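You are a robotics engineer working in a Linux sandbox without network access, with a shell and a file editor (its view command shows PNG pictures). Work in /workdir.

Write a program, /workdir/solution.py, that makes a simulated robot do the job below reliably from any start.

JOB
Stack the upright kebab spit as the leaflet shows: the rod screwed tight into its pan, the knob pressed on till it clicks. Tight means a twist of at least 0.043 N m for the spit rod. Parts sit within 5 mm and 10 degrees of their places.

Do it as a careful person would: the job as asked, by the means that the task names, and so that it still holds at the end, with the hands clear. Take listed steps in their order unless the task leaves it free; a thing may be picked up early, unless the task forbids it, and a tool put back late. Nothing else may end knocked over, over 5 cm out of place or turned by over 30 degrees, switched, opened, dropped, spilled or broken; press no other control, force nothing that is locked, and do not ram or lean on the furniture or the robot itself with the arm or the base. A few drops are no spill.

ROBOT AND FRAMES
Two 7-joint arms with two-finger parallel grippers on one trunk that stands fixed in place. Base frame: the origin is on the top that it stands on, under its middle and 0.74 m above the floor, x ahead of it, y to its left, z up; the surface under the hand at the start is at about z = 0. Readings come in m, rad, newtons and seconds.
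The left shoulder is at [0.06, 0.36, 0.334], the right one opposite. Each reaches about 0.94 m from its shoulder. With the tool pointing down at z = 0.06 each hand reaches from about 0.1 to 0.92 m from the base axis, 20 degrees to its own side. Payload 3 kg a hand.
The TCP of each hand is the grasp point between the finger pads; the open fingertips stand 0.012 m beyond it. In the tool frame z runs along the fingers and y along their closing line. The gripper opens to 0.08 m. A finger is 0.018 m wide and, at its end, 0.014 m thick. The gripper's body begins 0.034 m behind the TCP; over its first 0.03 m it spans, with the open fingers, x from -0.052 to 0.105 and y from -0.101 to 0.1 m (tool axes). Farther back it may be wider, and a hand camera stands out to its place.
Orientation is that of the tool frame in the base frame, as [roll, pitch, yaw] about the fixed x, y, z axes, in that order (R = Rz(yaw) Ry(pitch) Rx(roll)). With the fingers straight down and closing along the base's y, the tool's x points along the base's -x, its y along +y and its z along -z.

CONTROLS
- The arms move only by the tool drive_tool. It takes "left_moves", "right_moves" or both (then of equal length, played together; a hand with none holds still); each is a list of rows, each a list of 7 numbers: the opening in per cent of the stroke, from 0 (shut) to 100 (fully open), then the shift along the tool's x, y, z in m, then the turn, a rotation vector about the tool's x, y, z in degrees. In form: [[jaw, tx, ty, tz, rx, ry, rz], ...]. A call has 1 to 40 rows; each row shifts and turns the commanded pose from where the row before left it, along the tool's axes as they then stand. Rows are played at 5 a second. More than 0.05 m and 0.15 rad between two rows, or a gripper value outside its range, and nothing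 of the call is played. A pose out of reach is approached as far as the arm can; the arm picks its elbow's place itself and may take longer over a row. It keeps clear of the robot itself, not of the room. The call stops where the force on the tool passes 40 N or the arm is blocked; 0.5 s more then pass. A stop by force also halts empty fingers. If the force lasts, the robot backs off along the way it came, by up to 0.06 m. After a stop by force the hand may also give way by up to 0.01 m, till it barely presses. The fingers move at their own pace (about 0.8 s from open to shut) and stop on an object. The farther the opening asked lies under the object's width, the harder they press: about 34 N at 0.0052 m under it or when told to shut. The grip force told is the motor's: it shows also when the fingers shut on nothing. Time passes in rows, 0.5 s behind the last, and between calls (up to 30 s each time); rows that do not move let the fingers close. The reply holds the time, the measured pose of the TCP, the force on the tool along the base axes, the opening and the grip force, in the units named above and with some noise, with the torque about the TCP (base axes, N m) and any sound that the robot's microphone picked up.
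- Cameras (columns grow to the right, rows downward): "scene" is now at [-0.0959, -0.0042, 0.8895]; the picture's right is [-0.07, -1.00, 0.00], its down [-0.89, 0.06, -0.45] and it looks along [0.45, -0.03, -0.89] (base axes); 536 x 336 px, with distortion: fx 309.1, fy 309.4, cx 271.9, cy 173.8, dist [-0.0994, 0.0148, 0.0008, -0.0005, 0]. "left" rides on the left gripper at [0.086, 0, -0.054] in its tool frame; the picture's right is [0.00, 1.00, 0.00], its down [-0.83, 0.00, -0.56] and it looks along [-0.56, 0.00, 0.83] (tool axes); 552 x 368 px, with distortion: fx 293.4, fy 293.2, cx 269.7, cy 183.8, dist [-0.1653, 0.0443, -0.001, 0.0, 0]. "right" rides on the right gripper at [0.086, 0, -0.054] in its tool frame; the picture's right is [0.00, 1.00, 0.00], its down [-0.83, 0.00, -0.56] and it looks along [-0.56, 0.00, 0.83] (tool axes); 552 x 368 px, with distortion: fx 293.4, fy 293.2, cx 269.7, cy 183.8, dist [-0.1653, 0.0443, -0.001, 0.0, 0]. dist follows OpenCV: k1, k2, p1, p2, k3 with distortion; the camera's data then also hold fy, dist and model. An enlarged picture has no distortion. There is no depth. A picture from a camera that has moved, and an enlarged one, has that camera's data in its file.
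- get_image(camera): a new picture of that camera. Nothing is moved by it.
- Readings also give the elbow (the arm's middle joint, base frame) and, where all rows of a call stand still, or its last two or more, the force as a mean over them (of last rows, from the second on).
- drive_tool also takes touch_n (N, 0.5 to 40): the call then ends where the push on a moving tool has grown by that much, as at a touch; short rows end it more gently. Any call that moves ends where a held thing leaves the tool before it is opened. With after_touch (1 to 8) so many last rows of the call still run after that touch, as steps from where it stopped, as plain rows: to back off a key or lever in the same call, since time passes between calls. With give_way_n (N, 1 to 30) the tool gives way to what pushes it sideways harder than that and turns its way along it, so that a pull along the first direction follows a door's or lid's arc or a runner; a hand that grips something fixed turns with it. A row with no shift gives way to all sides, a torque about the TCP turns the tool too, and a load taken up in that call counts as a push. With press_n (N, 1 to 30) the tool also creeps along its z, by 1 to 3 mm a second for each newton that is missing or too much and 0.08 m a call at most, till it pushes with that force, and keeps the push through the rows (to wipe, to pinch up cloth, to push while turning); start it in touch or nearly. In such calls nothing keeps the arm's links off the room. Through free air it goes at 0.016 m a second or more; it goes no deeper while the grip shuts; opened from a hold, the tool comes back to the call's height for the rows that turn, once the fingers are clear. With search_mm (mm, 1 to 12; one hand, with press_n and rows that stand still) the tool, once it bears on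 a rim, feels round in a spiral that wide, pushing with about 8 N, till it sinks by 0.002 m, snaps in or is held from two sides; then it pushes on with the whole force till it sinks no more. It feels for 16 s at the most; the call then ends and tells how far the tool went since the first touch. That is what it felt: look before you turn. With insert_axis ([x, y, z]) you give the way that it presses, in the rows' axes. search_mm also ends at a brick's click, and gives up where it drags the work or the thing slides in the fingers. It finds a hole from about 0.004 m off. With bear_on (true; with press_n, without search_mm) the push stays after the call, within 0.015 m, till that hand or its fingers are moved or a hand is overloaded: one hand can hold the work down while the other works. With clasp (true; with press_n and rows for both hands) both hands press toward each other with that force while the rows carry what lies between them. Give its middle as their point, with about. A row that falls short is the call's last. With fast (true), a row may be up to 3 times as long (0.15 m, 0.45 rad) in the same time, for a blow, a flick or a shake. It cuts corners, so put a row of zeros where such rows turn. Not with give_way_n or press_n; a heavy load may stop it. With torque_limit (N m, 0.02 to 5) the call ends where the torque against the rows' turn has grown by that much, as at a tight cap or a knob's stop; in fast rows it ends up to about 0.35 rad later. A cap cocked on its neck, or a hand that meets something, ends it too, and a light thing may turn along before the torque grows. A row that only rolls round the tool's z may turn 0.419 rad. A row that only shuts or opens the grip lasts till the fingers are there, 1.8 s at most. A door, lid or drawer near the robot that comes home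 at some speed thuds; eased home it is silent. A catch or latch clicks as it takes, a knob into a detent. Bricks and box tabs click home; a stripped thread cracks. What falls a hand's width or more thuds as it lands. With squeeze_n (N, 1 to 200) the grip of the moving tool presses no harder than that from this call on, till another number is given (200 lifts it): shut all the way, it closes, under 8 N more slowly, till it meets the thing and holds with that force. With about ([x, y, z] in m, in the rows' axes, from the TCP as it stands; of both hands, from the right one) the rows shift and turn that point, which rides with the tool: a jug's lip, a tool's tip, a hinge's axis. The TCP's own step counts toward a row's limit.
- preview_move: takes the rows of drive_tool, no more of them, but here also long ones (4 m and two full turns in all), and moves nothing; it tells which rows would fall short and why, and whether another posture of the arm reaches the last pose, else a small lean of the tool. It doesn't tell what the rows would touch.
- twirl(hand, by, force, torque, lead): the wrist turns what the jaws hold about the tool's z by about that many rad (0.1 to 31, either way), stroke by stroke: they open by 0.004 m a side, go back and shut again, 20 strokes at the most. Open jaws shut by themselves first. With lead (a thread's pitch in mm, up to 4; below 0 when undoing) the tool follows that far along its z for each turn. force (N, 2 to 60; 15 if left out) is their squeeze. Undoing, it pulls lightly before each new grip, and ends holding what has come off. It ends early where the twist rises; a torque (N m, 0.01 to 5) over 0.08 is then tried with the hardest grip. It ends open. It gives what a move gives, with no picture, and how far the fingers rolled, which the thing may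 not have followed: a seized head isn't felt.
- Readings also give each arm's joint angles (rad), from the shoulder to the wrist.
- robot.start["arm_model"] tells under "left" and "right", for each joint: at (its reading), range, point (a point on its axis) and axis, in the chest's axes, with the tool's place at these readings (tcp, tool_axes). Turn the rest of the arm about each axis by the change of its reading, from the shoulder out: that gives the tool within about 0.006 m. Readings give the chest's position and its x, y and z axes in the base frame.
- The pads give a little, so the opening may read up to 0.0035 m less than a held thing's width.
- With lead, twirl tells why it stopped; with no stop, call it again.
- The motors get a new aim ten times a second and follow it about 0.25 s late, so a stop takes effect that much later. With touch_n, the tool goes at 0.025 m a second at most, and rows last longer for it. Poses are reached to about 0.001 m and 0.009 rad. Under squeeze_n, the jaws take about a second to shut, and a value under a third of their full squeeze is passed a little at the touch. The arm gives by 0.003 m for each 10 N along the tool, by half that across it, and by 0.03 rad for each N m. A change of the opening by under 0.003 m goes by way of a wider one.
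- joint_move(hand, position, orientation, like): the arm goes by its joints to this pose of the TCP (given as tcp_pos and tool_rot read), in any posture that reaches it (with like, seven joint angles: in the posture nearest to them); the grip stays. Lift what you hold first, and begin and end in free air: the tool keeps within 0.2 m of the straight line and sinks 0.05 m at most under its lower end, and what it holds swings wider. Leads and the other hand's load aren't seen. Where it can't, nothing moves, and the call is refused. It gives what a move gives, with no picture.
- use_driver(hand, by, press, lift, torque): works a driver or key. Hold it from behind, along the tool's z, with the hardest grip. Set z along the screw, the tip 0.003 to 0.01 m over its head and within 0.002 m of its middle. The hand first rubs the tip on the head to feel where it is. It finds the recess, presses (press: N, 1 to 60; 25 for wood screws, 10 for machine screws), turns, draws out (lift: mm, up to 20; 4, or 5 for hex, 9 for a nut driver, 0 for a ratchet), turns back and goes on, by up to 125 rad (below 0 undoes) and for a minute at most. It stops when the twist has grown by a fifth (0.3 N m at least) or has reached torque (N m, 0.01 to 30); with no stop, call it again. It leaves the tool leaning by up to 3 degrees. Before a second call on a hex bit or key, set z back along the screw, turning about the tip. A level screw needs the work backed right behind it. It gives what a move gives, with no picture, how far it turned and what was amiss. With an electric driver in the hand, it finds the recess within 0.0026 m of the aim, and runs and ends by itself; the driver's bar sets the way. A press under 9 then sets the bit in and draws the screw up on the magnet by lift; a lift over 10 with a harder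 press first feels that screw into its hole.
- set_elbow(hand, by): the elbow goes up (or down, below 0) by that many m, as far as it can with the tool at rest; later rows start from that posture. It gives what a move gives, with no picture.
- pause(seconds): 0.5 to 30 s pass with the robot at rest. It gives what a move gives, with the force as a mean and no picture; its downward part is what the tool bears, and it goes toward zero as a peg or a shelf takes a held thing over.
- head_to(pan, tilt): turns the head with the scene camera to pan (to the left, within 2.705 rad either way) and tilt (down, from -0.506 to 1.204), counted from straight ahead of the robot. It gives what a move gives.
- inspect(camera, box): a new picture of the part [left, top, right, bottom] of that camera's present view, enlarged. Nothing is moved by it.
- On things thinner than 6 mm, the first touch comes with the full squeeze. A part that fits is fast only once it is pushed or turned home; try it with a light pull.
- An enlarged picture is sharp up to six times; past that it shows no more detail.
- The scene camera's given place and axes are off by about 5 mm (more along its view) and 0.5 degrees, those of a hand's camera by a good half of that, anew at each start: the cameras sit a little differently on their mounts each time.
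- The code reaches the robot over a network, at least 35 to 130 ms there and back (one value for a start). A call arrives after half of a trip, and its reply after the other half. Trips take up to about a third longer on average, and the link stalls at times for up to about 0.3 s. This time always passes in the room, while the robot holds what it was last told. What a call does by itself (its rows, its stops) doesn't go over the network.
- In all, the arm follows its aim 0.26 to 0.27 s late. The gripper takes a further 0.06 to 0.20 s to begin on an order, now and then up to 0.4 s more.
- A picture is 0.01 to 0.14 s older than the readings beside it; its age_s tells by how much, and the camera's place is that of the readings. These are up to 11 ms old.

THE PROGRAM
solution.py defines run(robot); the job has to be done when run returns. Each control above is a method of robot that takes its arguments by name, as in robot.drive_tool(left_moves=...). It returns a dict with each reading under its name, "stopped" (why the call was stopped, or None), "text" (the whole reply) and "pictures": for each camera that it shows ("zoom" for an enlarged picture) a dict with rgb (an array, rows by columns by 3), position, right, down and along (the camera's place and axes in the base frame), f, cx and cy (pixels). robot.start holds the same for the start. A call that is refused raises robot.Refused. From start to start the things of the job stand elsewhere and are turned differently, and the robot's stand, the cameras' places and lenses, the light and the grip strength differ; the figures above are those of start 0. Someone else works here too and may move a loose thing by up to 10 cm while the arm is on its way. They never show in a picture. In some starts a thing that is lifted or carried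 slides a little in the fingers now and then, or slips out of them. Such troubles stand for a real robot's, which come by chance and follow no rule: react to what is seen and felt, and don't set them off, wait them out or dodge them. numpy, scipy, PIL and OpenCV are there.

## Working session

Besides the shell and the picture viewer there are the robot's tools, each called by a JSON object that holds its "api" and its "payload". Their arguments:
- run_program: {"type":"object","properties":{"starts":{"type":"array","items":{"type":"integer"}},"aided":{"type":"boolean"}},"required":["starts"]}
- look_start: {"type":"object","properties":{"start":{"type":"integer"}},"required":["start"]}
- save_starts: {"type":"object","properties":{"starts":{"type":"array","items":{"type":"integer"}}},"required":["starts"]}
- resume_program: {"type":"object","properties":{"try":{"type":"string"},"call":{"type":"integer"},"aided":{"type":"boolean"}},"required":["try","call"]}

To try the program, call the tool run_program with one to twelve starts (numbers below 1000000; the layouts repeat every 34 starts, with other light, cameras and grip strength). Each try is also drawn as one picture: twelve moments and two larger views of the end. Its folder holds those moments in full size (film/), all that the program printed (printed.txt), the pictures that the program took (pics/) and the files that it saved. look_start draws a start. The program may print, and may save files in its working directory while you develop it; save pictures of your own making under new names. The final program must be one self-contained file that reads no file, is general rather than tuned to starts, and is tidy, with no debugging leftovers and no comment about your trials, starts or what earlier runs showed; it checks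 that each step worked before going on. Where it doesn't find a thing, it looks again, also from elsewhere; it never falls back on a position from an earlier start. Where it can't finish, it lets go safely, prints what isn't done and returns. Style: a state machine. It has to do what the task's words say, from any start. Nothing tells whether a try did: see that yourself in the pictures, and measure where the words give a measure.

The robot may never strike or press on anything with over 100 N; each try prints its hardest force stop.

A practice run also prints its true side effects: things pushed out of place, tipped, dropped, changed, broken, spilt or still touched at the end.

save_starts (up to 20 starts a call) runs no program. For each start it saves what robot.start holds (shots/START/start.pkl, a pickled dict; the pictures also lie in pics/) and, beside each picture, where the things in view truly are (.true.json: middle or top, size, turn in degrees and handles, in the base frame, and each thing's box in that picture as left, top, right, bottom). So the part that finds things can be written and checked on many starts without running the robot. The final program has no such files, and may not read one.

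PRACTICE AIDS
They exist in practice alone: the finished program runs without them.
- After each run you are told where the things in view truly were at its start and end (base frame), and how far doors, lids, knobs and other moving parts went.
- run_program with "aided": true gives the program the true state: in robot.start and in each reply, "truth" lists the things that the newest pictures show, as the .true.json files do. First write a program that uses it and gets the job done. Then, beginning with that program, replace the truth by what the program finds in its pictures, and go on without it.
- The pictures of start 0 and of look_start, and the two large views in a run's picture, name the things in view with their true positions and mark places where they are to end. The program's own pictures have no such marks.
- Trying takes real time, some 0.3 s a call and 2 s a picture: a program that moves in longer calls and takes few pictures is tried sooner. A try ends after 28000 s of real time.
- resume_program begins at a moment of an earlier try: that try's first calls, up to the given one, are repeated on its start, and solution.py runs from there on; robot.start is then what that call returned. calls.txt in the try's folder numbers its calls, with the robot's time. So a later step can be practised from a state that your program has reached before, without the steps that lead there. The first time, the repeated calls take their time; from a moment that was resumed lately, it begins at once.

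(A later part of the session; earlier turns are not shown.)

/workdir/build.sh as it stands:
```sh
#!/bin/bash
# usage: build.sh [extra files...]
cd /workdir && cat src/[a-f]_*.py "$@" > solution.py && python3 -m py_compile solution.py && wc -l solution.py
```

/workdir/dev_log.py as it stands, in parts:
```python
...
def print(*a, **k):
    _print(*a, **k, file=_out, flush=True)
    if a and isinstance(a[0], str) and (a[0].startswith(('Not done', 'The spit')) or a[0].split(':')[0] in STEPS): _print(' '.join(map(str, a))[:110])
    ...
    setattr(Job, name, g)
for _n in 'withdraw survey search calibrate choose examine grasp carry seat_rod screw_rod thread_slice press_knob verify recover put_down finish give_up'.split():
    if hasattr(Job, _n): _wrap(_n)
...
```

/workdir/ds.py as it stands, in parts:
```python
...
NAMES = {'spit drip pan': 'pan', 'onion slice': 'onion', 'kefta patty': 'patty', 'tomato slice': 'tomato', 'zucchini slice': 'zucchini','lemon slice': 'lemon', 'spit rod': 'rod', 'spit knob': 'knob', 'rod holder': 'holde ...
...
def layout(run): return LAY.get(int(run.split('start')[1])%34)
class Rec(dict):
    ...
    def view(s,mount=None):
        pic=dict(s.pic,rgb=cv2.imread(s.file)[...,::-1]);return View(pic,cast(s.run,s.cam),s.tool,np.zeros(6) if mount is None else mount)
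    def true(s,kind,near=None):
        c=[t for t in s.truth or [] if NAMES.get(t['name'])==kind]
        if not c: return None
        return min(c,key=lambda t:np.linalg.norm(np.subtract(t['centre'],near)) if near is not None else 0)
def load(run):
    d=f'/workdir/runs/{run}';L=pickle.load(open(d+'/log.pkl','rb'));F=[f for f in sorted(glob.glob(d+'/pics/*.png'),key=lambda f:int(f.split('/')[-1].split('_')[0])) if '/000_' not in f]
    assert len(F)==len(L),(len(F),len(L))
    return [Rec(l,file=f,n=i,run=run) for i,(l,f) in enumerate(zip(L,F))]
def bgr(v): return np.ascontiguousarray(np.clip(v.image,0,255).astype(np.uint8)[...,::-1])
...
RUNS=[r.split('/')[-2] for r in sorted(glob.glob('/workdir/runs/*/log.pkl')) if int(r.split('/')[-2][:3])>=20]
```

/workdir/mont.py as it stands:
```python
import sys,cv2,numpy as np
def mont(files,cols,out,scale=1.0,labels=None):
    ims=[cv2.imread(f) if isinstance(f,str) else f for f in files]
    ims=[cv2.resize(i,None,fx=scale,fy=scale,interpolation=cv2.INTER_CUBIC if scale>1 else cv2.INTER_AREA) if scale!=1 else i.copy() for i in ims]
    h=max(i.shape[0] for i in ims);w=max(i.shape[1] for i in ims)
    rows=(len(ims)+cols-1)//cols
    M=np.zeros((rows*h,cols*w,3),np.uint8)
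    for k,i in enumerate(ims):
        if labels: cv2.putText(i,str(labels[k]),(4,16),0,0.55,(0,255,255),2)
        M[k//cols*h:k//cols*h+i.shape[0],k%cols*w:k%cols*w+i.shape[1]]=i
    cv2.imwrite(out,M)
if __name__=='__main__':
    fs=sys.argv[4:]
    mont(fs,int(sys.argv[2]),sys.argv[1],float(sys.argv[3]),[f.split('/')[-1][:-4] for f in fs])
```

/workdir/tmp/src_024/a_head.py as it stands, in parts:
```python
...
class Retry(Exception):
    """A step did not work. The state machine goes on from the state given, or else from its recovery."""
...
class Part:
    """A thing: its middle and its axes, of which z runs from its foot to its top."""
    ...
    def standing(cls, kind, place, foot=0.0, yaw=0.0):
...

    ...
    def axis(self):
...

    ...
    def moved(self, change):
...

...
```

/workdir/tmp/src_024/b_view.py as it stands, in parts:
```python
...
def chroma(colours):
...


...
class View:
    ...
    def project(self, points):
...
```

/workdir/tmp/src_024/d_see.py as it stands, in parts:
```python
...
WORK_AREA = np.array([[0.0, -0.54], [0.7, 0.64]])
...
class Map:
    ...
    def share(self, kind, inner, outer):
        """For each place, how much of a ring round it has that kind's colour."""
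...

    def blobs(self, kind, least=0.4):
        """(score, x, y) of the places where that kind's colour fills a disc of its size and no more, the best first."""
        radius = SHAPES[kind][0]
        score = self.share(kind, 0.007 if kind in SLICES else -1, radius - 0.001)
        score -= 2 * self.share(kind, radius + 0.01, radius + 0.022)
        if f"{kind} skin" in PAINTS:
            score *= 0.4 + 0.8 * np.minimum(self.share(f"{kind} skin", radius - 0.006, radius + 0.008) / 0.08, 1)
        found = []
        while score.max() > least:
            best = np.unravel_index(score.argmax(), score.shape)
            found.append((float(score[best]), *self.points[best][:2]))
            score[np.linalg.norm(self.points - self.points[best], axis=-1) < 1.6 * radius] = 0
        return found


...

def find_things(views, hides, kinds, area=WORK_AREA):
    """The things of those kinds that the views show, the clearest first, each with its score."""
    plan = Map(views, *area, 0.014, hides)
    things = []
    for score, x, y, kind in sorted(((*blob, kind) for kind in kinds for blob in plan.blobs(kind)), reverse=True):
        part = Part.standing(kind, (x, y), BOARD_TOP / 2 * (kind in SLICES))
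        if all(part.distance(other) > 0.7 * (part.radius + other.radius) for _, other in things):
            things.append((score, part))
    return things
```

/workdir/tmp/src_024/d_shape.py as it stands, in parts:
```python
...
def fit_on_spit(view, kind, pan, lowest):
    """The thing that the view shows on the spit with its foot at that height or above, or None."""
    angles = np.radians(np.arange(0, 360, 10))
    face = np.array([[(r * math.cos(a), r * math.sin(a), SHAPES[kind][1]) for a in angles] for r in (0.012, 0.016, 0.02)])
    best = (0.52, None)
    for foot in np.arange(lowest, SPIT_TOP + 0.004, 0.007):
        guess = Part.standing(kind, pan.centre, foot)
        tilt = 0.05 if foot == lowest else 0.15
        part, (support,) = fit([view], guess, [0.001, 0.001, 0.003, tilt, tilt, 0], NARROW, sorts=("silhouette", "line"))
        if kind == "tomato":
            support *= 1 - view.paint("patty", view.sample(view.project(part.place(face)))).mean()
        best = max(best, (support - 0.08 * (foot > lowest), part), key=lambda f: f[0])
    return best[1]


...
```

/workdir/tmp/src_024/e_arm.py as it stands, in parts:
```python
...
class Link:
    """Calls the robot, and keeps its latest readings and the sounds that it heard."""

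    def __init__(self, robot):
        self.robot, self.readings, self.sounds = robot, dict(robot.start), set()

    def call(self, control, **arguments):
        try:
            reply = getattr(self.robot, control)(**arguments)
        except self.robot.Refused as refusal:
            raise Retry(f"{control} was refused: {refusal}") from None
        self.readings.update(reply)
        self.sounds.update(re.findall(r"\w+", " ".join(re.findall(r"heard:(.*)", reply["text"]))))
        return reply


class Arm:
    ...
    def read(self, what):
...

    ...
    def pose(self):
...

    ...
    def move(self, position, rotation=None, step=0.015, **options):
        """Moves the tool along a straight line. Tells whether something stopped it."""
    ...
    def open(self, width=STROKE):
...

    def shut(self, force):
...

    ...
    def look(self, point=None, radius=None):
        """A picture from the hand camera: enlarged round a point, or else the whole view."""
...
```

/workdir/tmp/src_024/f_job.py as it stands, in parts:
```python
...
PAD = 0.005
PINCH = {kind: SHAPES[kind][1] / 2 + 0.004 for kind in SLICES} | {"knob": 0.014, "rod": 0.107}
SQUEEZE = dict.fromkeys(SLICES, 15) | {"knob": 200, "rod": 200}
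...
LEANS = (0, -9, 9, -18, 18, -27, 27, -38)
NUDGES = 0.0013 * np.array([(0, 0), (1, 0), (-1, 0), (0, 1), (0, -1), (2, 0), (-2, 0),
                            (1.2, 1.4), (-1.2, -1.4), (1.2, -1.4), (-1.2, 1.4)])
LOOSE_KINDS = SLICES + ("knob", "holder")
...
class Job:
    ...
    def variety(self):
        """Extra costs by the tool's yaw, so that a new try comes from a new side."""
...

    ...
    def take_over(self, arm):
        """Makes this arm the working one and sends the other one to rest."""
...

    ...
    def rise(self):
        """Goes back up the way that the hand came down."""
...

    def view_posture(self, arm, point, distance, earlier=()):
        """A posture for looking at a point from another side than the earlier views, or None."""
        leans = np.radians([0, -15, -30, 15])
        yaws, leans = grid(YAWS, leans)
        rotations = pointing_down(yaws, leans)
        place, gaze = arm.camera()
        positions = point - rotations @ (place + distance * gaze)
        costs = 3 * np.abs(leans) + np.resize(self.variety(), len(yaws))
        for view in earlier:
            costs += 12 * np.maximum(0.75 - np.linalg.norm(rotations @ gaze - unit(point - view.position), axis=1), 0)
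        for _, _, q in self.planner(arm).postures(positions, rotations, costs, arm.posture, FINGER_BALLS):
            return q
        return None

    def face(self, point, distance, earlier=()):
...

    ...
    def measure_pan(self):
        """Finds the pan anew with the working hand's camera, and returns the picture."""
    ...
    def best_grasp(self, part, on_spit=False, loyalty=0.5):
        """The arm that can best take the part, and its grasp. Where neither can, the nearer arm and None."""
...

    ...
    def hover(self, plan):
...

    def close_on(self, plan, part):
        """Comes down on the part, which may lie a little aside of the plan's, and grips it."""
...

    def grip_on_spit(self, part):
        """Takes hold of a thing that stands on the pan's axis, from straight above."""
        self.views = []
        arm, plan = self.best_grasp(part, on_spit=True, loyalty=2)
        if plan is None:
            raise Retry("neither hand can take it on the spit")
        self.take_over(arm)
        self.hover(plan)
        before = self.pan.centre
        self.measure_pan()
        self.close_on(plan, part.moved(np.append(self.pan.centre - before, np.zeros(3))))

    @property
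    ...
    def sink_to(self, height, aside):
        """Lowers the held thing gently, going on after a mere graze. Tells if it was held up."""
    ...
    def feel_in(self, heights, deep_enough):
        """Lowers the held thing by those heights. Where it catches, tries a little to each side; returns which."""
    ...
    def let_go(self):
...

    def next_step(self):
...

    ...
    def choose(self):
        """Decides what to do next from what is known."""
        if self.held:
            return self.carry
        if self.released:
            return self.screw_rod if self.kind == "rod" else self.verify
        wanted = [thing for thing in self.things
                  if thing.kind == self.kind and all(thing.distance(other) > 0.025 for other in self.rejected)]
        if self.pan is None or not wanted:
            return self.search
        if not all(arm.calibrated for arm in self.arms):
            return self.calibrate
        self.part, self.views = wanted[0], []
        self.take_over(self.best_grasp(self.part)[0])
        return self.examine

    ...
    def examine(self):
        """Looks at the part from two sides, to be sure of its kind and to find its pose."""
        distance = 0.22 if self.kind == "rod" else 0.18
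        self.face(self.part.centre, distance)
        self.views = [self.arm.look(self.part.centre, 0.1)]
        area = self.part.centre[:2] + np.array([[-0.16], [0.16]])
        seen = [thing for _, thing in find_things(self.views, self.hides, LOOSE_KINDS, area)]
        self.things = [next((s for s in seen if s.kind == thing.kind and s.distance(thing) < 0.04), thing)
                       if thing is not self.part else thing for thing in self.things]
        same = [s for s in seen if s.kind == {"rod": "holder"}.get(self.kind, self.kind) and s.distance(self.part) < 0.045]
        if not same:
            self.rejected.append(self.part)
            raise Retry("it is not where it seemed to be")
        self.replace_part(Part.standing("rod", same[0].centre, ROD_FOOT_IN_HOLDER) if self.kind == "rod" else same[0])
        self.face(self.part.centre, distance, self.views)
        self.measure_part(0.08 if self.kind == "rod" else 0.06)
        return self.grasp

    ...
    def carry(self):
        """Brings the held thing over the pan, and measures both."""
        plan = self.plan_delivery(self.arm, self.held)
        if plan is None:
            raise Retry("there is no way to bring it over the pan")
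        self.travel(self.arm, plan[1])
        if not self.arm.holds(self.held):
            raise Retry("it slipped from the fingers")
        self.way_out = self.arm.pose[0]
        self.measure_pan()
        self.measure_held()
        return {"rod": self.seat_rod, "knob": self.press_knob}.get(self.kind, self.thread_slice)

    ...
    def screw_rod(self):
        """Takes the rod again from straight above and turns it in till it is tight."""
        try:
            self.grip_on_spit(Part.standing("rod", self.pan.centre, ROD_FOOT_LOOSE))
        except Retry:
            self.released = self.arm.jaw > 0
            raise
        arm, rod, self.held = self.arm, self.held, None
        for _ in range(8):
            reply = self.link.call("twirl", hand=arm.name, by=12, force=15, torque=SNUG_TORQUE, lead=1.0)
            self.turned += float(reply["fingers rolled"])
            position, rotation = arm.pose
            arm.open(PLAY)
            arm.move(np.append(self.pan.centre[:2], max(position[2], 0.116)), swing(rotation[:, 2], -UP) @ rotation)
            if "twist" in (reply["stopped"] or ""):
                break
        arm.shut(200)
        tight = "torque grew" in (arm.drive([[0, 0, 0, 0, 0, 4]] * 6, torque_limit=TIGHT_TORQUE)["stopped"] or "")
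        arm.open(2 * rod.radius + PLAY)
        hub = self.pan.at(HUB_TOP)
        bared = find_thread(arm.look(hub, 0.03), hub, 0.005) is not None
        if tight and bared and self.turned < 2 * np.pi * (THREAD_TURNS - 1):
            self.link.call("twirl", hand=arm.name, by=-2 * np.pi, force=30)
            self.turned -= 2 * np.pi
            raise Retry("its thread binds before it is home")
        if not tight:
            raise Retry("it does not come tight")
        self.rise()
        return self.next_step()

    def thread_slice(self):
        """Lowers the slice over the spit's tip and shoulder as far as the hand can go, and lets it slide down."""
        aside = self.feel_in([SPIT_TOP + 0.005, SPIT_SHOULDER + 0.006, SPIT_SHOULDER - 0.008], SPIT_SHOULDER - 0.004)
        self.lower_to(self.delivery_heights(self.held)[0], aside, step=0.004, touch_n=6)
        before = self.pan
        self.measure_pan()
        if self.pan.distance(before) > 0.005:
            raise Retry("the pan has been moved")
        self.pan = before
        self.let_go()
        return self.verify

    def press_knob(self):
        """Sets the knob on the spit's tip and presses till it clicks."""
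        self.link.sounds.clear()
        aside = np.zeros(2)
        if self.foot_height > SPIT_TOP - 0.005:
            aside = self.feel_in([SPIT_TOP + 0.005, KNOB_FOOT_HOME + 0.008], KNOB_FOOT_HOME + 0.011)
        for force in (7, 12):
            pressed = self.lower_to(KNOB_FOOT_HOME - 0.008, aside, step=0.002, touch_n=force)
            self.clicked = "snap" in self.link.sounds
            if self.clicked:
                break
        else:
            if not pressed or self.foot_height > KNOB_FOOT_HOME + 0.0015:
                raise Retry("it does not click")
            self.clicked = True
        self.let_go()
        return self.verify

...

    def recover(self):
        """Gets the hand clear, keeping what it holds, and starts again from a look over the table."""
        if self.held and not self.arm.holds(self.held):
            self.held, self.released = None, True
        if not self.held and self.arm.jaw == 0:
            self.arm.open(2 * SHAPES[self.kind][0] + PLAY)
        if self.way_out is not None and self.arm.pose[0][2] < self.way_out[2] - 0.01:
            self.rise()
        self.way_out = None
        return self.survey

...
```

```bash
cd /workdir && python3 brief.py 024 | head -120; cat t30.py t31.py
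```

```text
== 024_start35
    [thread_slice] drive_tool t=323.1 p=[ 0.3409 -0.0557 0.1439] F=[ 0.9 -1.4 -0.5] w=0.0543 foot=0.1283 [-0.2 0.6] stopped in row 5 (right hand): TOUCH []
    fit_loose patty [0.4836 0.2452 0.0154] tilt 12.5 s=[0.87 0.83] err [-1.4 -0.8 0.4] tilt 13
    fit_loose patty [0.4837 0.2451 0.0154] tilt 12.5 s=[0.87 0.83 0.85] err [-1.3 -0.9 0.4] tilt 13
    fit_held d=[-0.4 0.7 6.6] tip=[-0. -0.4] s=[0.89] err [-1.6 -0.5 1. ] tilt 2
   677s finish knob right pics=85 cpu=0.0
   rod:l0 rod:l0 oni:r-9 pat:r0 tom:r0 pat:r0 zuc:r0 pat:r12 lem:r0 kno:r0
== 024_start36
    fit_loose patty [0.2283 0.2768 0.0158] tilt 14.6 s=[0.81 0.8 ] err [ 1.3 -0.2 0.8] tilt 14
    fit_loose patty [0.2283 0.2768 0.0158] tilt 14.8 s=[0.81 0.8 0.83] err [ 1.3 -0.2 0.8] tilt 14
    [thread_slice] drive_tool t=517.0 p=[0.3512 0.0977 0.1376] F=[ 0.4 -0.7 -0.9] w=0.0474 foot=0.1233 [-0.3 0.4] stopped in row 9 (left hand): TOUCH []
    [thread_slice] drive_tool t=573.3 p=[0.3548 0.0989 0.1463] F=[ 0.3 -1.1 1.2] w=0.0557 foot=0.1291 [0.3 0.9] stopped in row 6 (right hand): TOUCH []
    [thread_slice] drive_tool t=574.4 p=[0.3549 0.0985 0.1456] F=[ 0.5 -0.1 0.4] w=0.0557 foot=0.1284 [0.4 0.5] stopped in row 3 (right hand): TOUCH []
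   683s finish knob right pics=85 cpu=0.0
   rod:l0 rod:l0 oni:l0 pat:l-9 tom:l0 pat:r1 zuc:l0 pat:r0 lem:r0 kno:r-9
== 024_start37
    fit_loose onion [ 0.3269 -0.1025 0.0136] tilt 13.3 s=[0.86 0.91] err [0.9 0.5 0.6] tilt 14
    fit_loose onion [ 0.3267 -0.1023 0.0136] tilt 13.3 s=[0.87 0.88 0.83] err [0.7 0.7 0.6] tilt 14
    fit_held d=[ 0.4 -0.8 5.2] tip=[-0.4 0.1] s=[0.86] err [ 1. -1.2 1. ] tilt 0
    [thread_slice] drive_tool t=343.3 p=[0.2498 0.0542 0.1509] F=[-0.7 0.4 0.3] w=0.0537 foot=0.1295 [0.4 0.5] stopped in row 6 (right hand): TOUCH []
    [thread_slice] drive_tool t=344.4 p=[0.2497 0.0542 0.1508] F=[ 0.3 -0.4 1.1] w=0.0537 foot=0.1294 [0.3 0.5] stopped in row 2 (right hand): TOUCH []
    [thread_slice] drive_tool t=348.0 p=[0.2495 0.0543 0.1541] F=[-1.7 -1.3 0.4] w=0.0537 foot=0.1327 [0.1 0.6] stopped in row 3 (right hand): TOUCH []
    [thread_slice] drive_tool t=349.0 p=[0.2493 0.0544 0.1532] F=[ 1. -0.5 -0.3] w=0.0537 foot=0.1318 [-0.1 0.7] stopped in row 2 (right hand): TOUCH []
    [thread_slice] drive_tool t=350.0 p=[0.2493 0.0544 0.1532] F=[-0.5 -0.6 0. ] w=0.0537 foot=0.1318 [-0.1 0.7] stopped in row 2 (right hand): TOUCH []
    IN onion [-1.3 0. ] foot 0.1213 [ 0. -0.8]
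    fit_loose tomato [ 0.2311 -0.1303 0.0118] tilt 12.1 s=[0.88 0.87] err [ 0.1 -0.3 -0.2] tilt 13
    fit_loose tomato [ 0.231 -0.1302 0.0119] tilt 12.2 s=[0.87 0.88 0.8 ] err [ 0. -0.2 -0.1] tilt 13
    HOVER patty left lean=-18 cost=6.6 z=0.0178
   701s finish knob left pics=85 cpu=0.0
   rod:r9 rod:r0 oni:r13 pat:r0 tom:l-12 pat:l-18 zuc:l0 pat:l0 lem:l0 kno:l0
== 024_start38
    IN rod [1.3 0. ] foot 0.0151 [-0.5 -0.4]
    [thread_slice] drive_tool t=341.5 p=[0.348 0.0448 0.1442] F=[-0.3 -0.2 0.3] w=0.0543 foot=0.1294 [0.1 0.4] stopped in row 6 (right hand): TOUCH []
    [thread_slice] drive_tool t=342.6 p=[0.348 0.0447 0.1442] F=[-0.2 1.5 0.4] w=0.0543 foot=0.1294 [0.1 0.3] stopped in row 3 (right hand): TOUCH []
    [thread_slice] drive_tool t=346.4 p=[0.3484 0.0457 0.1449] F=[-0.8 -1.5 -0.2] w=0.0543 foot=0.1301 [0.5 1.3] stopped in row 4 (right hand): TOUCH []
    [thread_slice] drive_tool t=347.5 p=[0.3484 0.0456 0.1448] F=[-0.4 -0.1 0.4] w=0.0543 foot=0.1300 [0.5 1.2] stopped in row 2 (right hand): TOUCH []
    IN onion [-1.3 0. ] foot 0.1234 [-0.2 -1.6]
    [thread_slice] drive_tool t=502.5 p=[0.3523 0.0428 0.1461] F=[-0.5 0. 0.1] w=0.054 foot=0.1282 [0.9 0.2] stopped in row 6 (right hand): TOUCH []
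    [thread_slice] drive_tool t=650.0 p=[0.3496 0.0418 0.1448] F=[-0.5 -0.6 0.3] w=0.0492 foot=0.1292 [0.9 0.1] stopped in row 6 (left hand): TOUCH []
    [thread_slice] drive_tool t=651.3 p=[0.3493 0.0418 0.1445] F=[-0.9 0.2 0.2] w=0.0492 foot=0.1289 [0.6 0.1] stopped in row 3 (left hand): TOUCH []
    [thread_slice] drive_tool t=655.2 p=[0.3495 0.0405 0.1448] F=[-1.3 0.6 0.3] w=0.0492 foot=0.1292 [ 0.8 -1.2] stopped in row 4 (left hand): TOUCH []
    [thread_slice] drive_tool t=656.3 p=[0.3495 0.0405 0.1447] F=[ 0.4 0.4 -0.1] w=0.0492 foot=0.1291 [ 0.8 -1.2] stopped in row 3 (left hand): TOUCH []
    [thread_slice] drive_tool t=660.2 p=[0.348 0.043 0.1437] F=[-1.2 -0.8 -0.3] w=0.0492 foot=0.1281 [-0.7 1.3] stopped in row 4 (left hand): TOUCH []
    IN lemon [-1.3 0. ] foot 0.1227 [-1.7 0.8]
    [press_knob] drive_tool t=708.3 p=[0.3477 0.0429 0.1638] F=[-0.9 -1. -0.2] w=0.0258 foot=0.1450 [0.4 1.1] stopped in row 7 (left hand): TOUCH []
    [press_knob] drive_tool t=709.8 p=[0.3469 0.0419 0.1599] F=[-0.9 -0.7 0.5] w=0.0258 foot=0.1411 [-0.4 0.1] stopped in row 4 (left hand): TOUCH []
    [press_knob] drive_tool t=710.7 p=[0.3469 0.0419 0.1599] F=[-0.4 -0.6 0.3] w=0.0258 foot=0.1411 [-0.4 0.1] stopped in row 2 (left hand): TOUCH []
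    [press_knob] drive_tool t=714.4 p=[0.3481 0.0417 0.1626] F=[-1.4 0.6 0. ] w=0.0258 foot=0.1438 [ 0.8 -0.1] stopped in row 3 (left hand): TOUCH []
    [press_knob] drive_tool t=715.4 p=[0.3482 0.0417 0.1625] F=[-1.8 0.4 0.3] w=0.0258 foot=0.1437 [ 0.9 -0.1] stopped in row 2 (left hand): TOUCH []
    IN knob [-1.3 0. ] foot 0.1379 [-1.3 -0.1]
   732s finish knob left pics=87 cpu=0.0
   rod:r0 rod:r0 oni:r0 pat:r0 tom:l0 pat:r0 zuc:l-9 pat:l0 lem:l0 kno:l-9
== 024_start39
    [thread_slice] drive_tool t=414.3 p=[ 0.2984 -0.0102 0.146 ] F=[ 0. -0.2 -0.2] w=0.0538 foot=0.1276 [0.1 0.8] stopped in row 7 (right hand): TOUCH []
    [grasp] drive_tool t=451.2 p=[ 0.1205 -0.1836 0.021 ] F=[-0.7 0.1 0.5] w=0.0707 stopped in row 5 (left hand): TOUCH []
    fit_held d=[-3.2 -0.1 0.2] tip=[-0.8 -0.2] s=[0.9] err [-0.2 -0.3 0.6] tilt 0
    [thread_slice] drive_tool t=582.7 p=[ 0.2992 -0.0136 0.1482] F=[-0.7 1.1 -0.6] w=0.0466 foot=0.1342 [ 0.6 -1.2] stopped in row 2 (left hand): TOUCH []
    [thread_slice] drive_tool t=672.5 p=[ 0.2986 -0.0127 0.1429] F=[ 0.3 -0.2 -0.2] w=0.0488 foot=0.1279 [0.7 0. ] stopped in row 6 (left hand): TOUCH []
    [press_knob] drive_tool t=724.9 p=[ 0.2984 -0.0129 0.1493] F=[ 0.1 -0.4 -0.3] w=0.0424 foot=0.1308 [ 0.2 -0.8] ['heard: pop']
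   732s finish knob left pics=87 cpu=0.0
   rod:r0 rod:r0 R R oni:l-18 R pat:r0 tom:l-9 pat:l-9 zuc:l0 pat:l0 lem:l0 kno:l0
== 024_start40
   patty: it is not where it seemed to be
    fit_loose tomato [ 0.4891 -0.2355 0.0108] tilt 10.3 s=[0.83 0.9 ] err [-0.9 0.5 0.8] tilt 10
    fit_loose tomato [ 0.4891 -0.2354 0.0108] tilt 10.2 s=[0.81 0.9 0.83] err [-0.9 0.6 0.8] tilt 10
    [thread_slice] drive_tool t=457.7 p=[0.2247 0.03 0.1431] F=[ 0.4 -0.9 -0.4] w=0.0528 foot=0.1281 [-0.5 0.5] stopped in row 6 (right hand): TOUCH []
   patty: it is not where it seemed to be
   patty: it is not where it seemed to be
   650s search patty right pics=87 cpu=15.0
   797s finish knob right pics=110 cpu=0.0
   rod:l18 rod:l0 oni:l0 pat:r0 tom:r10 pat:l0 zuc:l0 pat:r-9 lem:r0 kno:r0
exec(open('shapefit.py').read())
rows=[]
for run in [r for r in RUNS if r[:3] in sys.argv[1].split(',')]:
    R=load(run)
    for a,b,c in zip(R,R[1:],R[2:]):
        if a.state=='carry' and b.state=='carry' and c.state=='thread_slice':
            held=Part(c.kind,c.held[0],swing(UP,c.held[1])).out_of(*b.tool); t=b.true(c.kind,held.centre); p=b.true('pan')
            if not(t and p): continue
            y=b.tool[1][:2,1]; A=np.array([[-y[1],y[0]],y])  # tool x, y on the level
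            eh=A@(held.centre-t['centre'])[:2]; ep=A@(b.pan-p['centre'])[:2]; el=A@(R[R.index(c)+1].pan-p['centre'])[:2]
            rows.append((c.kind,run,b.cam,*(eh*1000),*(ep*1000),*((eh-ep)*1000)))
import collections
X=np.array([r[3:] for r in rows]); print(len(X),'held err, pan err, diff (tool x,y): mean',X.mean(0).round(2),'sd',X.std(0).round(2))
for i in (0,1):
    for k in sorted({r[i] for r in rows}): x=X[[r[i]==k for r in rows]]; print(k,len(x),x.mean(0).round(2),x[:,4:].std(0).round(2))
exec(open('shapefit.py').read())
import collections
S=collections.defaultdict(list)
for run in [r for r in RUNS if r[:3] in sys.argv[1].split(',')]:
    R=load(run)
    for a,r in zip(R,R[1:]):
        if r.state=='examine':
            k={'rod':'holder'}.get(r.kind,r.kind); t=r.true(k,r.part[0])
            if not t or np.linalg.norm((t['centre']-r.part[0])[:2])>.04: continue
            v=r.view(r.mount); c=np.array(t['centre'][:2]); m=Map([v],c-.07,c+.07,.014)
            sc={kk:max([b[0] for b in m.blobs(kk,.1) if math.dist(b[1:],c)<.03],default=0) for kk in LOOSE_KINDS}
            o=max((s,kk) for kk,s in sc.items() if kk!=k); S[k].append((round(sc[k]-o[0],2),round(sc[k],2),o[1],run[9:],r.n,round(math.degrees(angle_between(v.position-t['centre'],UP)))))
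for k,v in S.items(): print(k,len(v),'min own',sorted(x[1] for x in v)[:5],'worst margins',sorted(v)[:7])
```

```bash
cd /workdir && cat ds.py shapefit.py t14.py
```

```text
import pickle,glob,sys,json,time
for f in sorted(glob.glob('/workdir/src/[a-f]_*.py')): exec(compile(open(f).read(),f,'exec'))
from mont import mont
np.set_printoptions(precision=4,suppress=True,linewidth=180)
NAMES = {'spit drip pan': 'pan', 'onion slice': 'onion', 'kefta patty': 'patty', 'tomato slice': 'tomato', 'zucchini slice': 'zucchini','lemon slice': 'lemon', 'spit rod': 'rod', 'spit knob': 'knob', 'rod holder': 'holder'}
LAY=pickle.load(open('/workdir/layouts.pkl','rb'))
import functools
@functools.cache
def cast(run,cam): return colour_cast(dict(rgb=cv2.imread(f'/workdir/runs/{run}/pics/000_{cam}.png')[...,::-1]))
def layout(run): return LAY.get(int(run.split('start')[1])%34)
class Rec(dict):
    __getattr__=dict.get
    def view(s,mount=None):
        pic=dict(s.pic,rgb=cv2.imread(s.file)[...,::-1]);return View(pic,cast(s.run,s.cam),s.tool,np.zeros(6) if mount is None else mount)
    def true(s,kind,near=None):
        c=[t for t in s.truth or [] if NAMES.get(t['name'])==kind]
        if not c: return None
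        return min(c,key=lambda t:np.linalg.norm(np.subtract(t['centre'],near)) if near is not None else 0)
def load(run):
    d=f'/workdir/runs/{run}';L=pickle.load(open(d+'/log.pkl','rb'));F=[f for f in sorted(glob.glob(d+'/pics/*.png'),key=lambda f:int(f.split('/')[-1].split('_')[0])) if '/000_' not in f]
    assert len(F)==len(L),(len(F),len(L))
    return [Rec(l,file=f,n=i,run=run) for i,(l,f) in enumerate(zip(L,F))]
def bgr(v): return np.ascontiguousarray(np.clip(v.image,0,255).astype(np.uint8)[...,::-1])
def dots(im,px,col=(0,255,0),r=1):
    for u in np.reshape(px,(-1,2)):
        if np.isfinite(u).all() and np.abs(u).max()<5000: cv2.circle(im,(int(round(u[0]*8)),int(round(u[1]*8))),r*8,col,-1,cv2.LINE_AA,3)
    return im
RUNS=[r.split('/')[-2] for r in sorted(glob.glob('/workdir/runs/*/log.pkl')) if int(r.split('/')[-2][:3])>=20]
exec(open('ds.py').read())
import scipy.sparse as sp, scipy.sparse.linalg as sla
def draw(v,part,gain=1):
    im=np.clip(bgr(v)*float(gain),0,255).astype(np.uint8)
    for sort in OUTLINES[part.kind]:
        e=Edge(v,part,.001,sort); dots(im,v.project(part.place(e.points)),(0,255,0)); dots(im,e.found[e.weights>.5],(255,0,255))
    return im
def joint(items,mounts,free,spread,its=4,free_mounts=True,reach=(.002,.0015,.001,.001,.001,.001)):
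    """items: [dict(part, views=[(view,mountkey)], guess)], free: list of (kind,sort,ring,0|1,sigma)"""
    keys=list(mounts); base={f:OUTLINES[f[0]][f[1]][f[2]][f[3]] for f in free}
    for it in range(its):
        n=6*len(items)+6*len(keys)+len(free); H=np.zeros((n,n)); g=np.zeros(n); stats={}
        for i,I in enumerate(items):
            p=I['part']
            for v,mk in I['views']:
                v.mount(mounts[mk])
                for sort in OUTLINES[p.kind]:
                    e=Edge(v,p,reach[it],sort); r=e.misses(p); J=[];idx=[]
                    for k in range(6):
                        d=np.eye(6)[k]*1e-5; J.append((e.misses(p.moved(d))-r)/1e-5); idx.append(6*i+k)
                        if free_mounts:
                            v.mount(mounts[mk]+d); J.append((e.misses(p)-r)/1e-5); v.mount(mounts[mk]); idx.append(6*len(items)+6*keys.index(mk)+k)
                    hs=[h for h,_ in OUTLINES[p.kind][sort]]; P0=e.points.copy()
                    for k,f in enumerate(free):
                        if f[:2]!=(p.kind,sort): continue
                        w=np.interp(P0[:,2],hs,np.eye(len(hs))[f[2]])[:,None]
                        e.points=P0+1e-5*w*(unit(P0*[1,1,0]) if f[3] else UP); J.append((e.misses(p)-r)/1e-5); idx.append(n-len(free)+k)
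                    J=np.array(J).T; s=.0006 if p.kind=='patty' else .0003; w=e.weights/(s*s+r*r)*12/len(r)
                    H[np.ix_(idx,idx)]+=J.T@(J*w[:,None]); g[idx]+=J.T@(w*r); stats.setdefault((p.kind,sort),[]).append(np.abs(r[e.weights>.5]))
            sg=np.maximum(I.get('spread',spread),1e-6); d=np.append(p.centre-I['guess'].centre,Rotation.from_matrix(p.frame@I['guess'].frame.T).as_rotvec())
            H[range(6*i,6*i+6),range(6*i,6*i+6)]+=1/sg**2; g[6*i:6*i+6]+=d/sg**2
        for j,k in enumerate(keys):
            o=6*len(items)+6*j; sg=np.array([.003]*3+[.005]*3); H[range(o,o+6),range(o,o+6)]+=1/sg**2; g[o:o+6]+=mounts[k]/sg**2*free_mounts
        for k,f in enumerate(free):
            o=n-len(free)+k; H[o,o]+=1/f[4]**2; g[o]+=(OUTLINES[f[0]][f[1]][f[2]][f[3]]-base[f])/f[4]**2
        x=-np.linalg.solve(H,g)
        for i,I in enumerate(items): I['part']=I['part'].moved(x[6*i:6*i+6])
        for j,k in enumerate(keys): mounts[k]=mounts[k]+x[6*len(items)+6*j:][:6]
        for k,f in enumerate(free):
            ring=list(OUTLINES[f[0]][f[1]][f[2]]); ring[f[3]]+=x[n-len(free)+k]; OUTLINES[f[0]][f[1]][f[2]]=tuple(ring)
    for k in {f[0] for f in free}: print(k,{s:[(round(float(h),5),round(float(r),5)) for h,r in v] for s,v in OUTLINES[k].items()})
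    print({k:round(float(np.median(np.concatenate(v)))*1000,3) for k,v in stats.items()})
exec(open('ds.py').read())
for run in RUNS:
    R=load(run)
    if not R: continue
    S=list(itertools.takewhile(lambda r:r.state=='survey',R))
    t0=time.time();room=read_room(S[0].view()); T=find_things([r.view() for r in S[1:]],room,list(SHAPES.keys()-{'rod'}))
    L=layout(run); lf=[t for t in L if t['name']=='leaflet'][0]['centre']
    out=f"{run[9:]} wall {room.side_wall-lf[1]:.3f} back {room.back_wall:.3f} lf {room.leaflet_front-lf[0]+.0965:+.3f} {np.mean(room.leaflet_sides)-lf[1]:+.3f} |"
    used=set()
    for t in L:
        k=NAMES.get(t['name'])
        if k in(None,'rod'): continue
        c=[(np.linalg.norm((p.centre-t['centre'])[:2]),i) for i,(s,p) in enumerate(T) if p.kind==k]
        if c and min(c)[0]<.03: used.add(min(c)[1]); out+=f" {k[:3]} {T[min(c)[1]][0]:.2f}"
        else: out+=f" {k.upper()}-MISSED{t['centre']}"
    out+=' | extra '+' '.join(f"{p.kind} {s:.2f} {p.centre[:2].round(2)}" for i,(s,p) in enumerate(T) if i not in used and (p.kind!='knob' or s>.7))
    print(out)
print(time.time()-t0)
```

```bash
cd /workdir && cat > t32.py <<'EOF'
exec(open('ds.py').read())
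import collections
S=collections.defaultdict(list)
def sc(views,c):
    m=Map(views,c-.07,c+.07,.014)
    out={kk:max([b[0] for b in m.blobs(kk,.05) if math.dist(b[1:],c)<.025],default=0) for kk in ('tomato','patty')}
    i=np.unravel_index(np.linalg.norm(m.points[...,:2]-c,axis=-1).argmin(),m.seen.shape)
    return out['tomato'],out['patty'],float(m.share('patty',.007,.024)[i]),float(m.share('tomato skin',.007,.034)[i]),float(m.seen[i])
for run in RUNS:
    R=load(run)
    if not R or not layout(run): continue
    Sv=list(itertools.takewhile(lambda r:r.state=='survey',R))
    V=[r.view() for r in Sv[1:]]
    if V:
      for t in layout(run):
        k=NAMES.get(t['name'])
        if k in('tomato','patty'): S[k,'head'].append((*sc(V,np.array(t['centre'][:2])),run[9:]))
    for r in R:
        if r.state in('examine','search') and r.cam!='scene':
            v=r.view(r.mount)
            for t in r.truth or []:
                k=NAMES.get(t['name']); p=r.true('pan')
                if k in('tomato','patty') and t['centre'][2]<.02:
                    px=v.project(np.array(t['centre'])); 
                    if (px>40).all() and (px<v.size-40).all(): S[k,r.state].append((*sc([v],np.array(t['centre'][:2])),run[9:]+'/'+str(r.n)))
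for k,v in sorted(S.items()):
    X=np.array([x[:4] for x in v]); print(k,len(v),'pct 0,5,50,95,100 of tomato,patty,pattyshare,skinshare'); print(np.percentile(X,[0,5,50,95,100],axis=0).T.round(2))
    sg=1 if k[0]=='patty' else -1
    print('  worst',[(round(x[0],2),round(x[1],2),round(x[2],2),round(x[3],2),x[5]) for x in sorted(v,key=lambda x:sg*(x[1]-x[0]))[:8]])
EOF
python3 t32.py
```

```text
('patty', 'examine') 98 pct 0,5,50,95,100 of tomato,patty,pattyshare,skinshare
[[ 0.    0.16  0.34  0.77  0.9 ]
 [ 0.33  0.46  0.92  0.97  0.98]
 [ 0.33  0.45  0.92  0.97  1.  ]
 [-0.    0.    0.    0.19  0.28]]
  worst [(0.62, 0.41, 0.43, 0.14, '40/52'), (0.6, 0.42, 0.45, 0.15, '40/88'), (0.6, 0.43, 0.46, 0.13, '40/30'), (0.47, 0.33, 0.33, 0.11, '40/36'), (0.61, 0.47, 0.46, 0.14, '40/74'), (0.9, 0.91, 0.91, 0.08, '35/63'), (0.49, 0.54, 0.54, 0.13, '36/47'), (0.67, 0.74, 0.71, 0.2, '2/40')]
('patty', 'head') 71 pct 0,5,50,95,100 of tomato,patty,pattyshare,skinshare
[[ 0.    0.    0.34  0.51  0.75]
 [ 0.87  0.92  0.97  0.99  0.99]
 [ 0.64  0.72  0.86  0.98  0.99]
 [-0.    0.    0.01  0.23  0.31]]
  worst [(0.75, 0.88, 0.7, 0.04, '49'), (0.62, 0.93, 0.92, 0.08, '35'), (0.6, 0.95, 0.87, 0.02, '45'), (0.52, 0.98, 0.86, 0.09, '40'), (0.49, 0.96, 0.95, 0.0, '37'), (0.41, 0.93, 0.78, 0.0, '3'), (0.38, 0.92, 0.8, 0.01, '51'), (0.4, 0.94, 0.94, 0.0, '7')]
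('patty', 'search') 2 pct 0,5,50,95,100 of tomato,patty,pattyshare,skinshare
[[0.51 0.52 0.61 0.7  0.71]
 [0.84 0.85 0.92 0.98 0.99]
 [0.87 0.88 0.92 0.95 0.96]
 [0.06 0.07 0.1  0.13 0.14]]
  worst [(0.71, 0.99, 0.96, 0.14, '40/80'), (0.51, 0.84, 0.87, 0.06, '40/83')]
('tomato', 'examine') 32 pct 0,5,50,95,100 of tomato,patty,pattyshare,skinshare
[[ 0.05  0.88  1.1   1.17  1.19]
 [ 0.    0.    0.    0.    0.  ]
 [-0.   -0.    0.    0.02  0.04]
 [ 0.04  0.51  0.58  0.69  0.74]]
  worst [(0.05, 0, 0.01, 0.04, '39/25'), (0.79, 0, 0.04, 0.5, '2/46'), (0.96, 0, -0.0, 0.51, '3/31'), (0.99, 0, 0.0, 0.59, '1/45'), (1.03, 0, 0.0, 0.54, '5/44'), (1.04, 0, 0.0, 0.54, '35/39'), (1.06, 0, 0.0, 0.62, '38/41'), (1.06, 0, 0.0, 0.54, '39/24')]
('tomato', 'head') 24 pct 0,5,50,95,100 of tomato,patty,pattyshare,skinshare
[[1.02 1.05 1.18 1.2  1.2 ]
 [0.   0.   0.03 0.43 0.61]
 [0.   0.   0.01 0.47 0.58]
 [0.04 0.07 0.57 0.63 0.64]]
  worst [(1.19, 0.61, 0.58, 0.1, '51'), (1.06, 0.42, 0.45, 0.09, '7'), (1.02, 0.33, 0.27, 0.04, '42'), (1.13, 0.44, 0.48, 0.07, '43'), (1.15, 0.26, 0.29, 0.25, '34'), (1.15, 0.26, 0.27, 0.25, '34'), (1.04, 0.11, 0.14, 0.37, '35'), (1.19, 0.16, 0.14, 0.39, '49')]
```

```bash
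cd /workdir && cat > t33.py <<'EOF'
exec(open('ds.py').read())
ims=[]
for run,n in [('024_start40',52),('024_start40',36),('024_start36',47),('024_start35',63),('024_start35',39),('020_start2',46)]:
    r=load(run)[n]; v=r.view(r.mount); t=r.true(r.kind,r.part[0]); c=np.array(t['centre'][:2])
    m=Map([v],c-.04,c+.04,.014); d=np.linalg.norm(m.points[...,:2]-c,axis=-1); sel=(d>.008)&(d<.024)
    red,green=np.moveaxis(chroma(m.colours[sel])-v.cast,-1,0)
    print(run,n,r.kind,'hue',np.percentile(np.degrees(np.arctan2(green,red)),[5,25,50,75,95]).round(0),'sat',np.percentile(np.hypot(red,green),[5,25,50,75,95]).round(2),'val',np.percentile(m.colours[sel].max(-1),[5,50,95]).round(0))
    ims.append(cv2.resize(bgr(v),(400,267)))
cv2.imwrite('tmp/a.png',np.vstack([np.hstack(ims[:3]),np.hstack(ims[3:])]))
EOF
python3 t33.py
```

```text
024_start40 52 patty hue [-0.  5. 13. 19. 22.] sat [0.19 0.23 0.35 0.53 0.81] val [ 61. 138. 173.]
024_start40 36 patty hue [ 5.  9. 13. 17. 22.] sat [0.24 0.32 0.4  0.47 0.54] val [120. 154. 186.]
024_start36 47 patty hue [ 1.  6. 12. 20. 28.] sat [0.28 0.34 0.4  0.53 0.71] val [ 56. 116. 137.]
024_start35 63 patty hue [15. 20. 22. 24. 30.] sat [0.36 0.51 0.58 0.61 0.66] val [58. 74. 94.]
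024_start35 39 tomato hue [ 6. 10. 13. 18. 30.] sat [0.85 0.94 1.01 1.1  1.3 ] val [155. 189. 200.]
020_start2 46 tomato hue [-1.  4.  7. 12. 26.] sat [0.62 0.71 0.85 0.9  0.93] val [155. 178. 200.]
```

View /workdir/tmp/a.png

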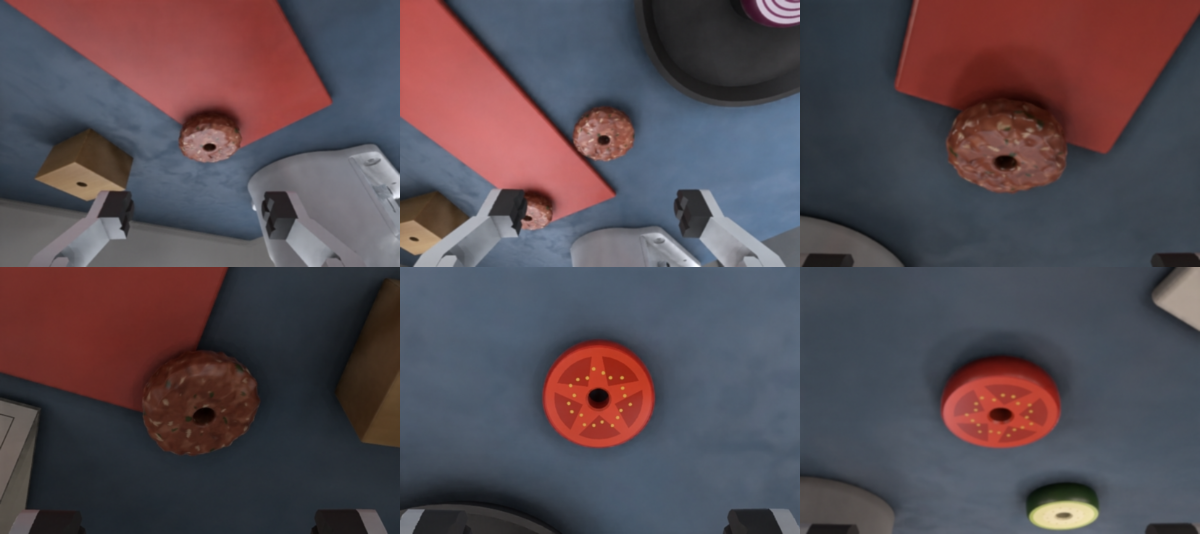

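```bash
cd /workdir && python3 - <<'EOF'
import re
def sub(path, old, new, n=1):
    s=open(path).read(); assert s.count(old)==n,(path,old,s.count(old)); open(path,'w').write(s.replace(old,new))
S='src/d_see.py'
sub(S,'''    def blobs(self, kind, least=0.4):''','''    def blobs(self, kind, least):''')
sub(S,'''        found = []
        while score.max() > least:''','''        if kind == "tomato":
            score -= 0.6 * self.share("patty", 0.007, radius - 0.003)
        found = []
        while score.max() > least:''')
sub(S,'''def find_things(views, hides, kinds, area=WORK_AREA):''','''def find_things(views, hides, kinds, area=WORK_AREA, least=0.4):''')
sub(S,'''    for score, x, y, kind in sorted(((*blob, kind) for kind in kinds for blob in plan.blobs(kind)), reverse=True):''',
'''    blobs = [(*blob, kind) for kind in kinds for blob in plan.blobs(kind, least)]
    for score, x, y, kind in sorted(blobs, reverse=True):''')
J='src/f_job.py'
sub(J,'''PINCH = {kind: SHAPES[kind][1] / 2 + 0.004 for kind in SLICES} | {"knob": 0.014, "rod": 0.107}''','''PINCH = dict.fromkeys(SLICES, 0.01) | {"knob": 0.014, "rod": 0.107}''')
sub(J,'''[(0, 0), (1, 0), (-1, 0), (0, 1), (0, -1), (2, 0), (-2, 0),''','''[(0, 0), (-1, 0), (1, 0), (0, 1), (0, -1), (-2, 0), (2, 0),''')
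sub(J,'''        costs = 3 * np.abs(leans) + np.resize(self.variety(), len(yaws))
        for view in earlier:''','''        costs = np.maximum(-3 * leans, 9 * leans) + np.resize(self.variety(), len(yaws))
        for view in earlier:''')
sub(J,'''find_things(self.views, self.hides, LOOSE_KINDS, area)]''','''find_things(self.views, self.hides, LOOSE_KINDS, area, 0.25)]''')
sub(J,'''    def grip_on_spit(self, part):
        """Takes hold of a thing that stands on the pan's axis, from straight above."""
        self.views = []
        arm, plan = self.best_grasp(part, on_spit=True, loyalty=2)
        if plan is None:
            raise Retry("neither hand can take it on the spit")
        self.take_over(arm)
        self.hover(plan)
        before = self.pan.centre
        self.measure_pan()
        self.close_on(plan, part.moved(np.append(self.pan.centre - before, np.zeros(3))))
''','''    def hover_on_spit(self, part):
        """Brings a hand straight above a thing on the pan's axis. Returns the grasp and the thing, placed anew."""
        self.views = []
        arm, plan = self.best_grasp(part, on_spit=True, loyalty=2)
        if plan is None:
            raise Retry("neither hand can reach it on the spit")
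        self.take_over(arm)
        self.hover(plan)
        before = self.pan.centre
        self.measure_pan()
        return plan, part.moved(np.append(self.pan.centre - before, np.zeros(3)))
''')
sub(J,'''        try:
            self.grip_on_spit(Part.standing("rod", self.pan.centre, ROD_FOOT_LOOSE))
        except Retry:
            self.released = self.arm.jaw > 0
            raise
''','''        self.close_on(*self.hover_on_spit(Part.standing("rod", self.pan.centre, ROD_FOOT_LOOSE)))
''')
sub(J,'''{"rod": self.seat_rod, "knob": self.press_knob}.get''','''{"rod": self.seat_rod, "knob": self.set_knob}.get''')
s=open(J).read()
a=s.index('    def press_knob(self):'); b=s.index('    def recover(self):')
s=s[:a]+'''    def set_knob(self):
        """Sets the knob loosely over the spit's tip."""
        aside = self.feel_in([SPIT_TOP + 0.005, KNOB_FOOT_HOME + 0.008], KNOB_FOOT_HOME + 0.011)
        self.sink_to(KNOB_FOOT_HOME + 0.003, aside)
        self.let_go()
        return self.verify

    def press_knob(self):
        """Presses the knob down with the shut fingertips till it clicks or sits firm at its full depth."""
        plan, knob = self.hover_on_spit(Part.standing("knob", self.pan.centre, KNOB_FOOT_HOME))
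        home = knob.at(knob.height + FINGERTIP)
        self.arm.shut(SQUEEZE["knob"])
        self.arm.move(home + 0.012 * UP, plan.rotation, touch_n=3)
        self.link.sound = None
        for force in (4, 8, 14):
            pressed = self.arm.move(home - 0.006 * UP, plan.rotation, step=0.002, touch_n=force)
            if self.link.sound == "snap":
                break
        self.clicked = self.link.sound == "snap" or bool(pressed) and abs(self.arm.pose[0][2] - home[2]) < 0.0025
        self.rise()
        if not self.clicked:
            raise Retry("it does not click")
        return self.verify

    def verify(self):
        """Looks whether this step's thing sits in its place on the spit."""
        home = {"rod": ROD_FOOT_LOOSE, "knob": KNOB_FOOT_HOME}.get(self.kind, self.stack_top)
        self.face(self.pan.at(0.09), 0.22)
        self.measure_pan()
        view = self.arm.look(self.pan.at((home + SPIT_TOP + 0.015) / 2), 0.07)
        part = fit_on_spit(view, self.kind, self.pan, home)
        if part is None:
            self.released = self.clicked = False
            raise Retry("it is not on the spit")
        if self.kind == "rod":
            return self.screw_rod
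        if part.at(0)[2] > home + 0.006:
            self.close_on(*self.hover_on_spit(part))
            self.released = self.clicked = False
            raise Retry("it sits too high", self.set_knob if self.kind == "knob" else self.thread_slice)
        return self.press_knob if self.kind == "knob" and not self.clicked else self.next_step()

'''+s[b:]
s=s.replace('''            return self.screw_rod if self.kind == "rod" else self.verify
''','''            return self.verify
''')
open(J,'w').write(s)
A='src/e_arm.py'
sub(A,'''    """Calls the robot, and keeps its latest readings and the sounds that it heard."""''','''    """Calls the robot, and keeps its latest readings and the last sound that it heard."""''')
sub(A,'''self.robot, self.readings, self.sounds = robot, dict(robot.start), set()''','''self.robot, self.readings, self.sound = robot, dict(robot.start), None''')
sub(A,'''        self.sounds.update(re.findall(r"\\w+", " ".join(re.findall(r"heard:(.*)", reply["text"]))))
''','''        self.sound = ([self.sound] + re.findall(r"\\w+", str(reply.get("heard") or "")))[-1]
''')
EOF
grep -h "heard" runs/02*/log.txt | sed 's/.*\[.heard/heard/' | sort | uniq -c | sort -rn | head; grep -n "rod" t2[5-9].py | head -20
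```

```text
     13 heard: snap']
      3 heard: thud']
      1 heard: pop']
t26.py:8:    print(k,[(t['name'],t['centre']) for t in L if t['name'] in('spit drip pan','rod holder')],[t['name'] for t in L if t['name'] not in NAMES and t['name'] not in('leaflet','meat board')])
t28.py:5:    R=load(run); H=[r for r in R if r.state=='carry' and r.kind=='rod' and r.control=='inspect'][0]; S=[r for r in R if r.state=='seat_rod']
t28.py:6:    def rod(H):
t28.py:7:        c,a=H.held; c=c*[1,0,1]; a=unit(a*[1,0,1]); return Part('rod',c,np.stack([np.cross([0,1,0],a),[0,1,0],a],1)).out_of(*H.tool)
t28.py:10:        v=r.view(M[run,r.cam]); g=rod(r); p=fit_held_rod(v,g,reach); th=find_thread(v,g.at(0),reach)
t28.py:16:    for st in('screw_rod','verify'):
t28.py:18:        th=find_thread(v,pan.at(.02),.006); g=Part.standing('rod',pan.centre,.012)
t28.py:20:        out+=f' | {st} thread {th is not None} rod {np.round(sup,2)}'
t28.py:23:    G=[r for r in R if r.kind=='rod' and r.state in('examine','grasp')]; V=[r.view(M[run,r.cam]) for r in G]; t=G[0].true('rod')['centre']
t28.py:24:    h,s=fit_loose(V,Part.standing('holder',t)); g=Part.standing('rod',h.centre,.006)
```

```bash
cd /workdir && python3 - <<'EOF'
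def sub(path, old, new, n=1):
    s=open(path).read(); assert s.count(old)==n,(path,old,s.count(old)); open(path,'w').write(s.replace(old,new))
sub('src/d_shape.py','''np.arange(lowest, SPIT_TOP + 0.004, 0.007):''','''np.arange(lowest, SPIT_TOP + 0.004, 1 if kind == "rod" else 0.007):''')
sub('dev_log.py',"thread_slice press_knob verify","thread_slice set_knob press_knob verify")
EOF
./build.sh dev_log.py && python3 -c "import ast;ast.parse(open('solution.py').read())"
```

```text
1524 solution.py
```

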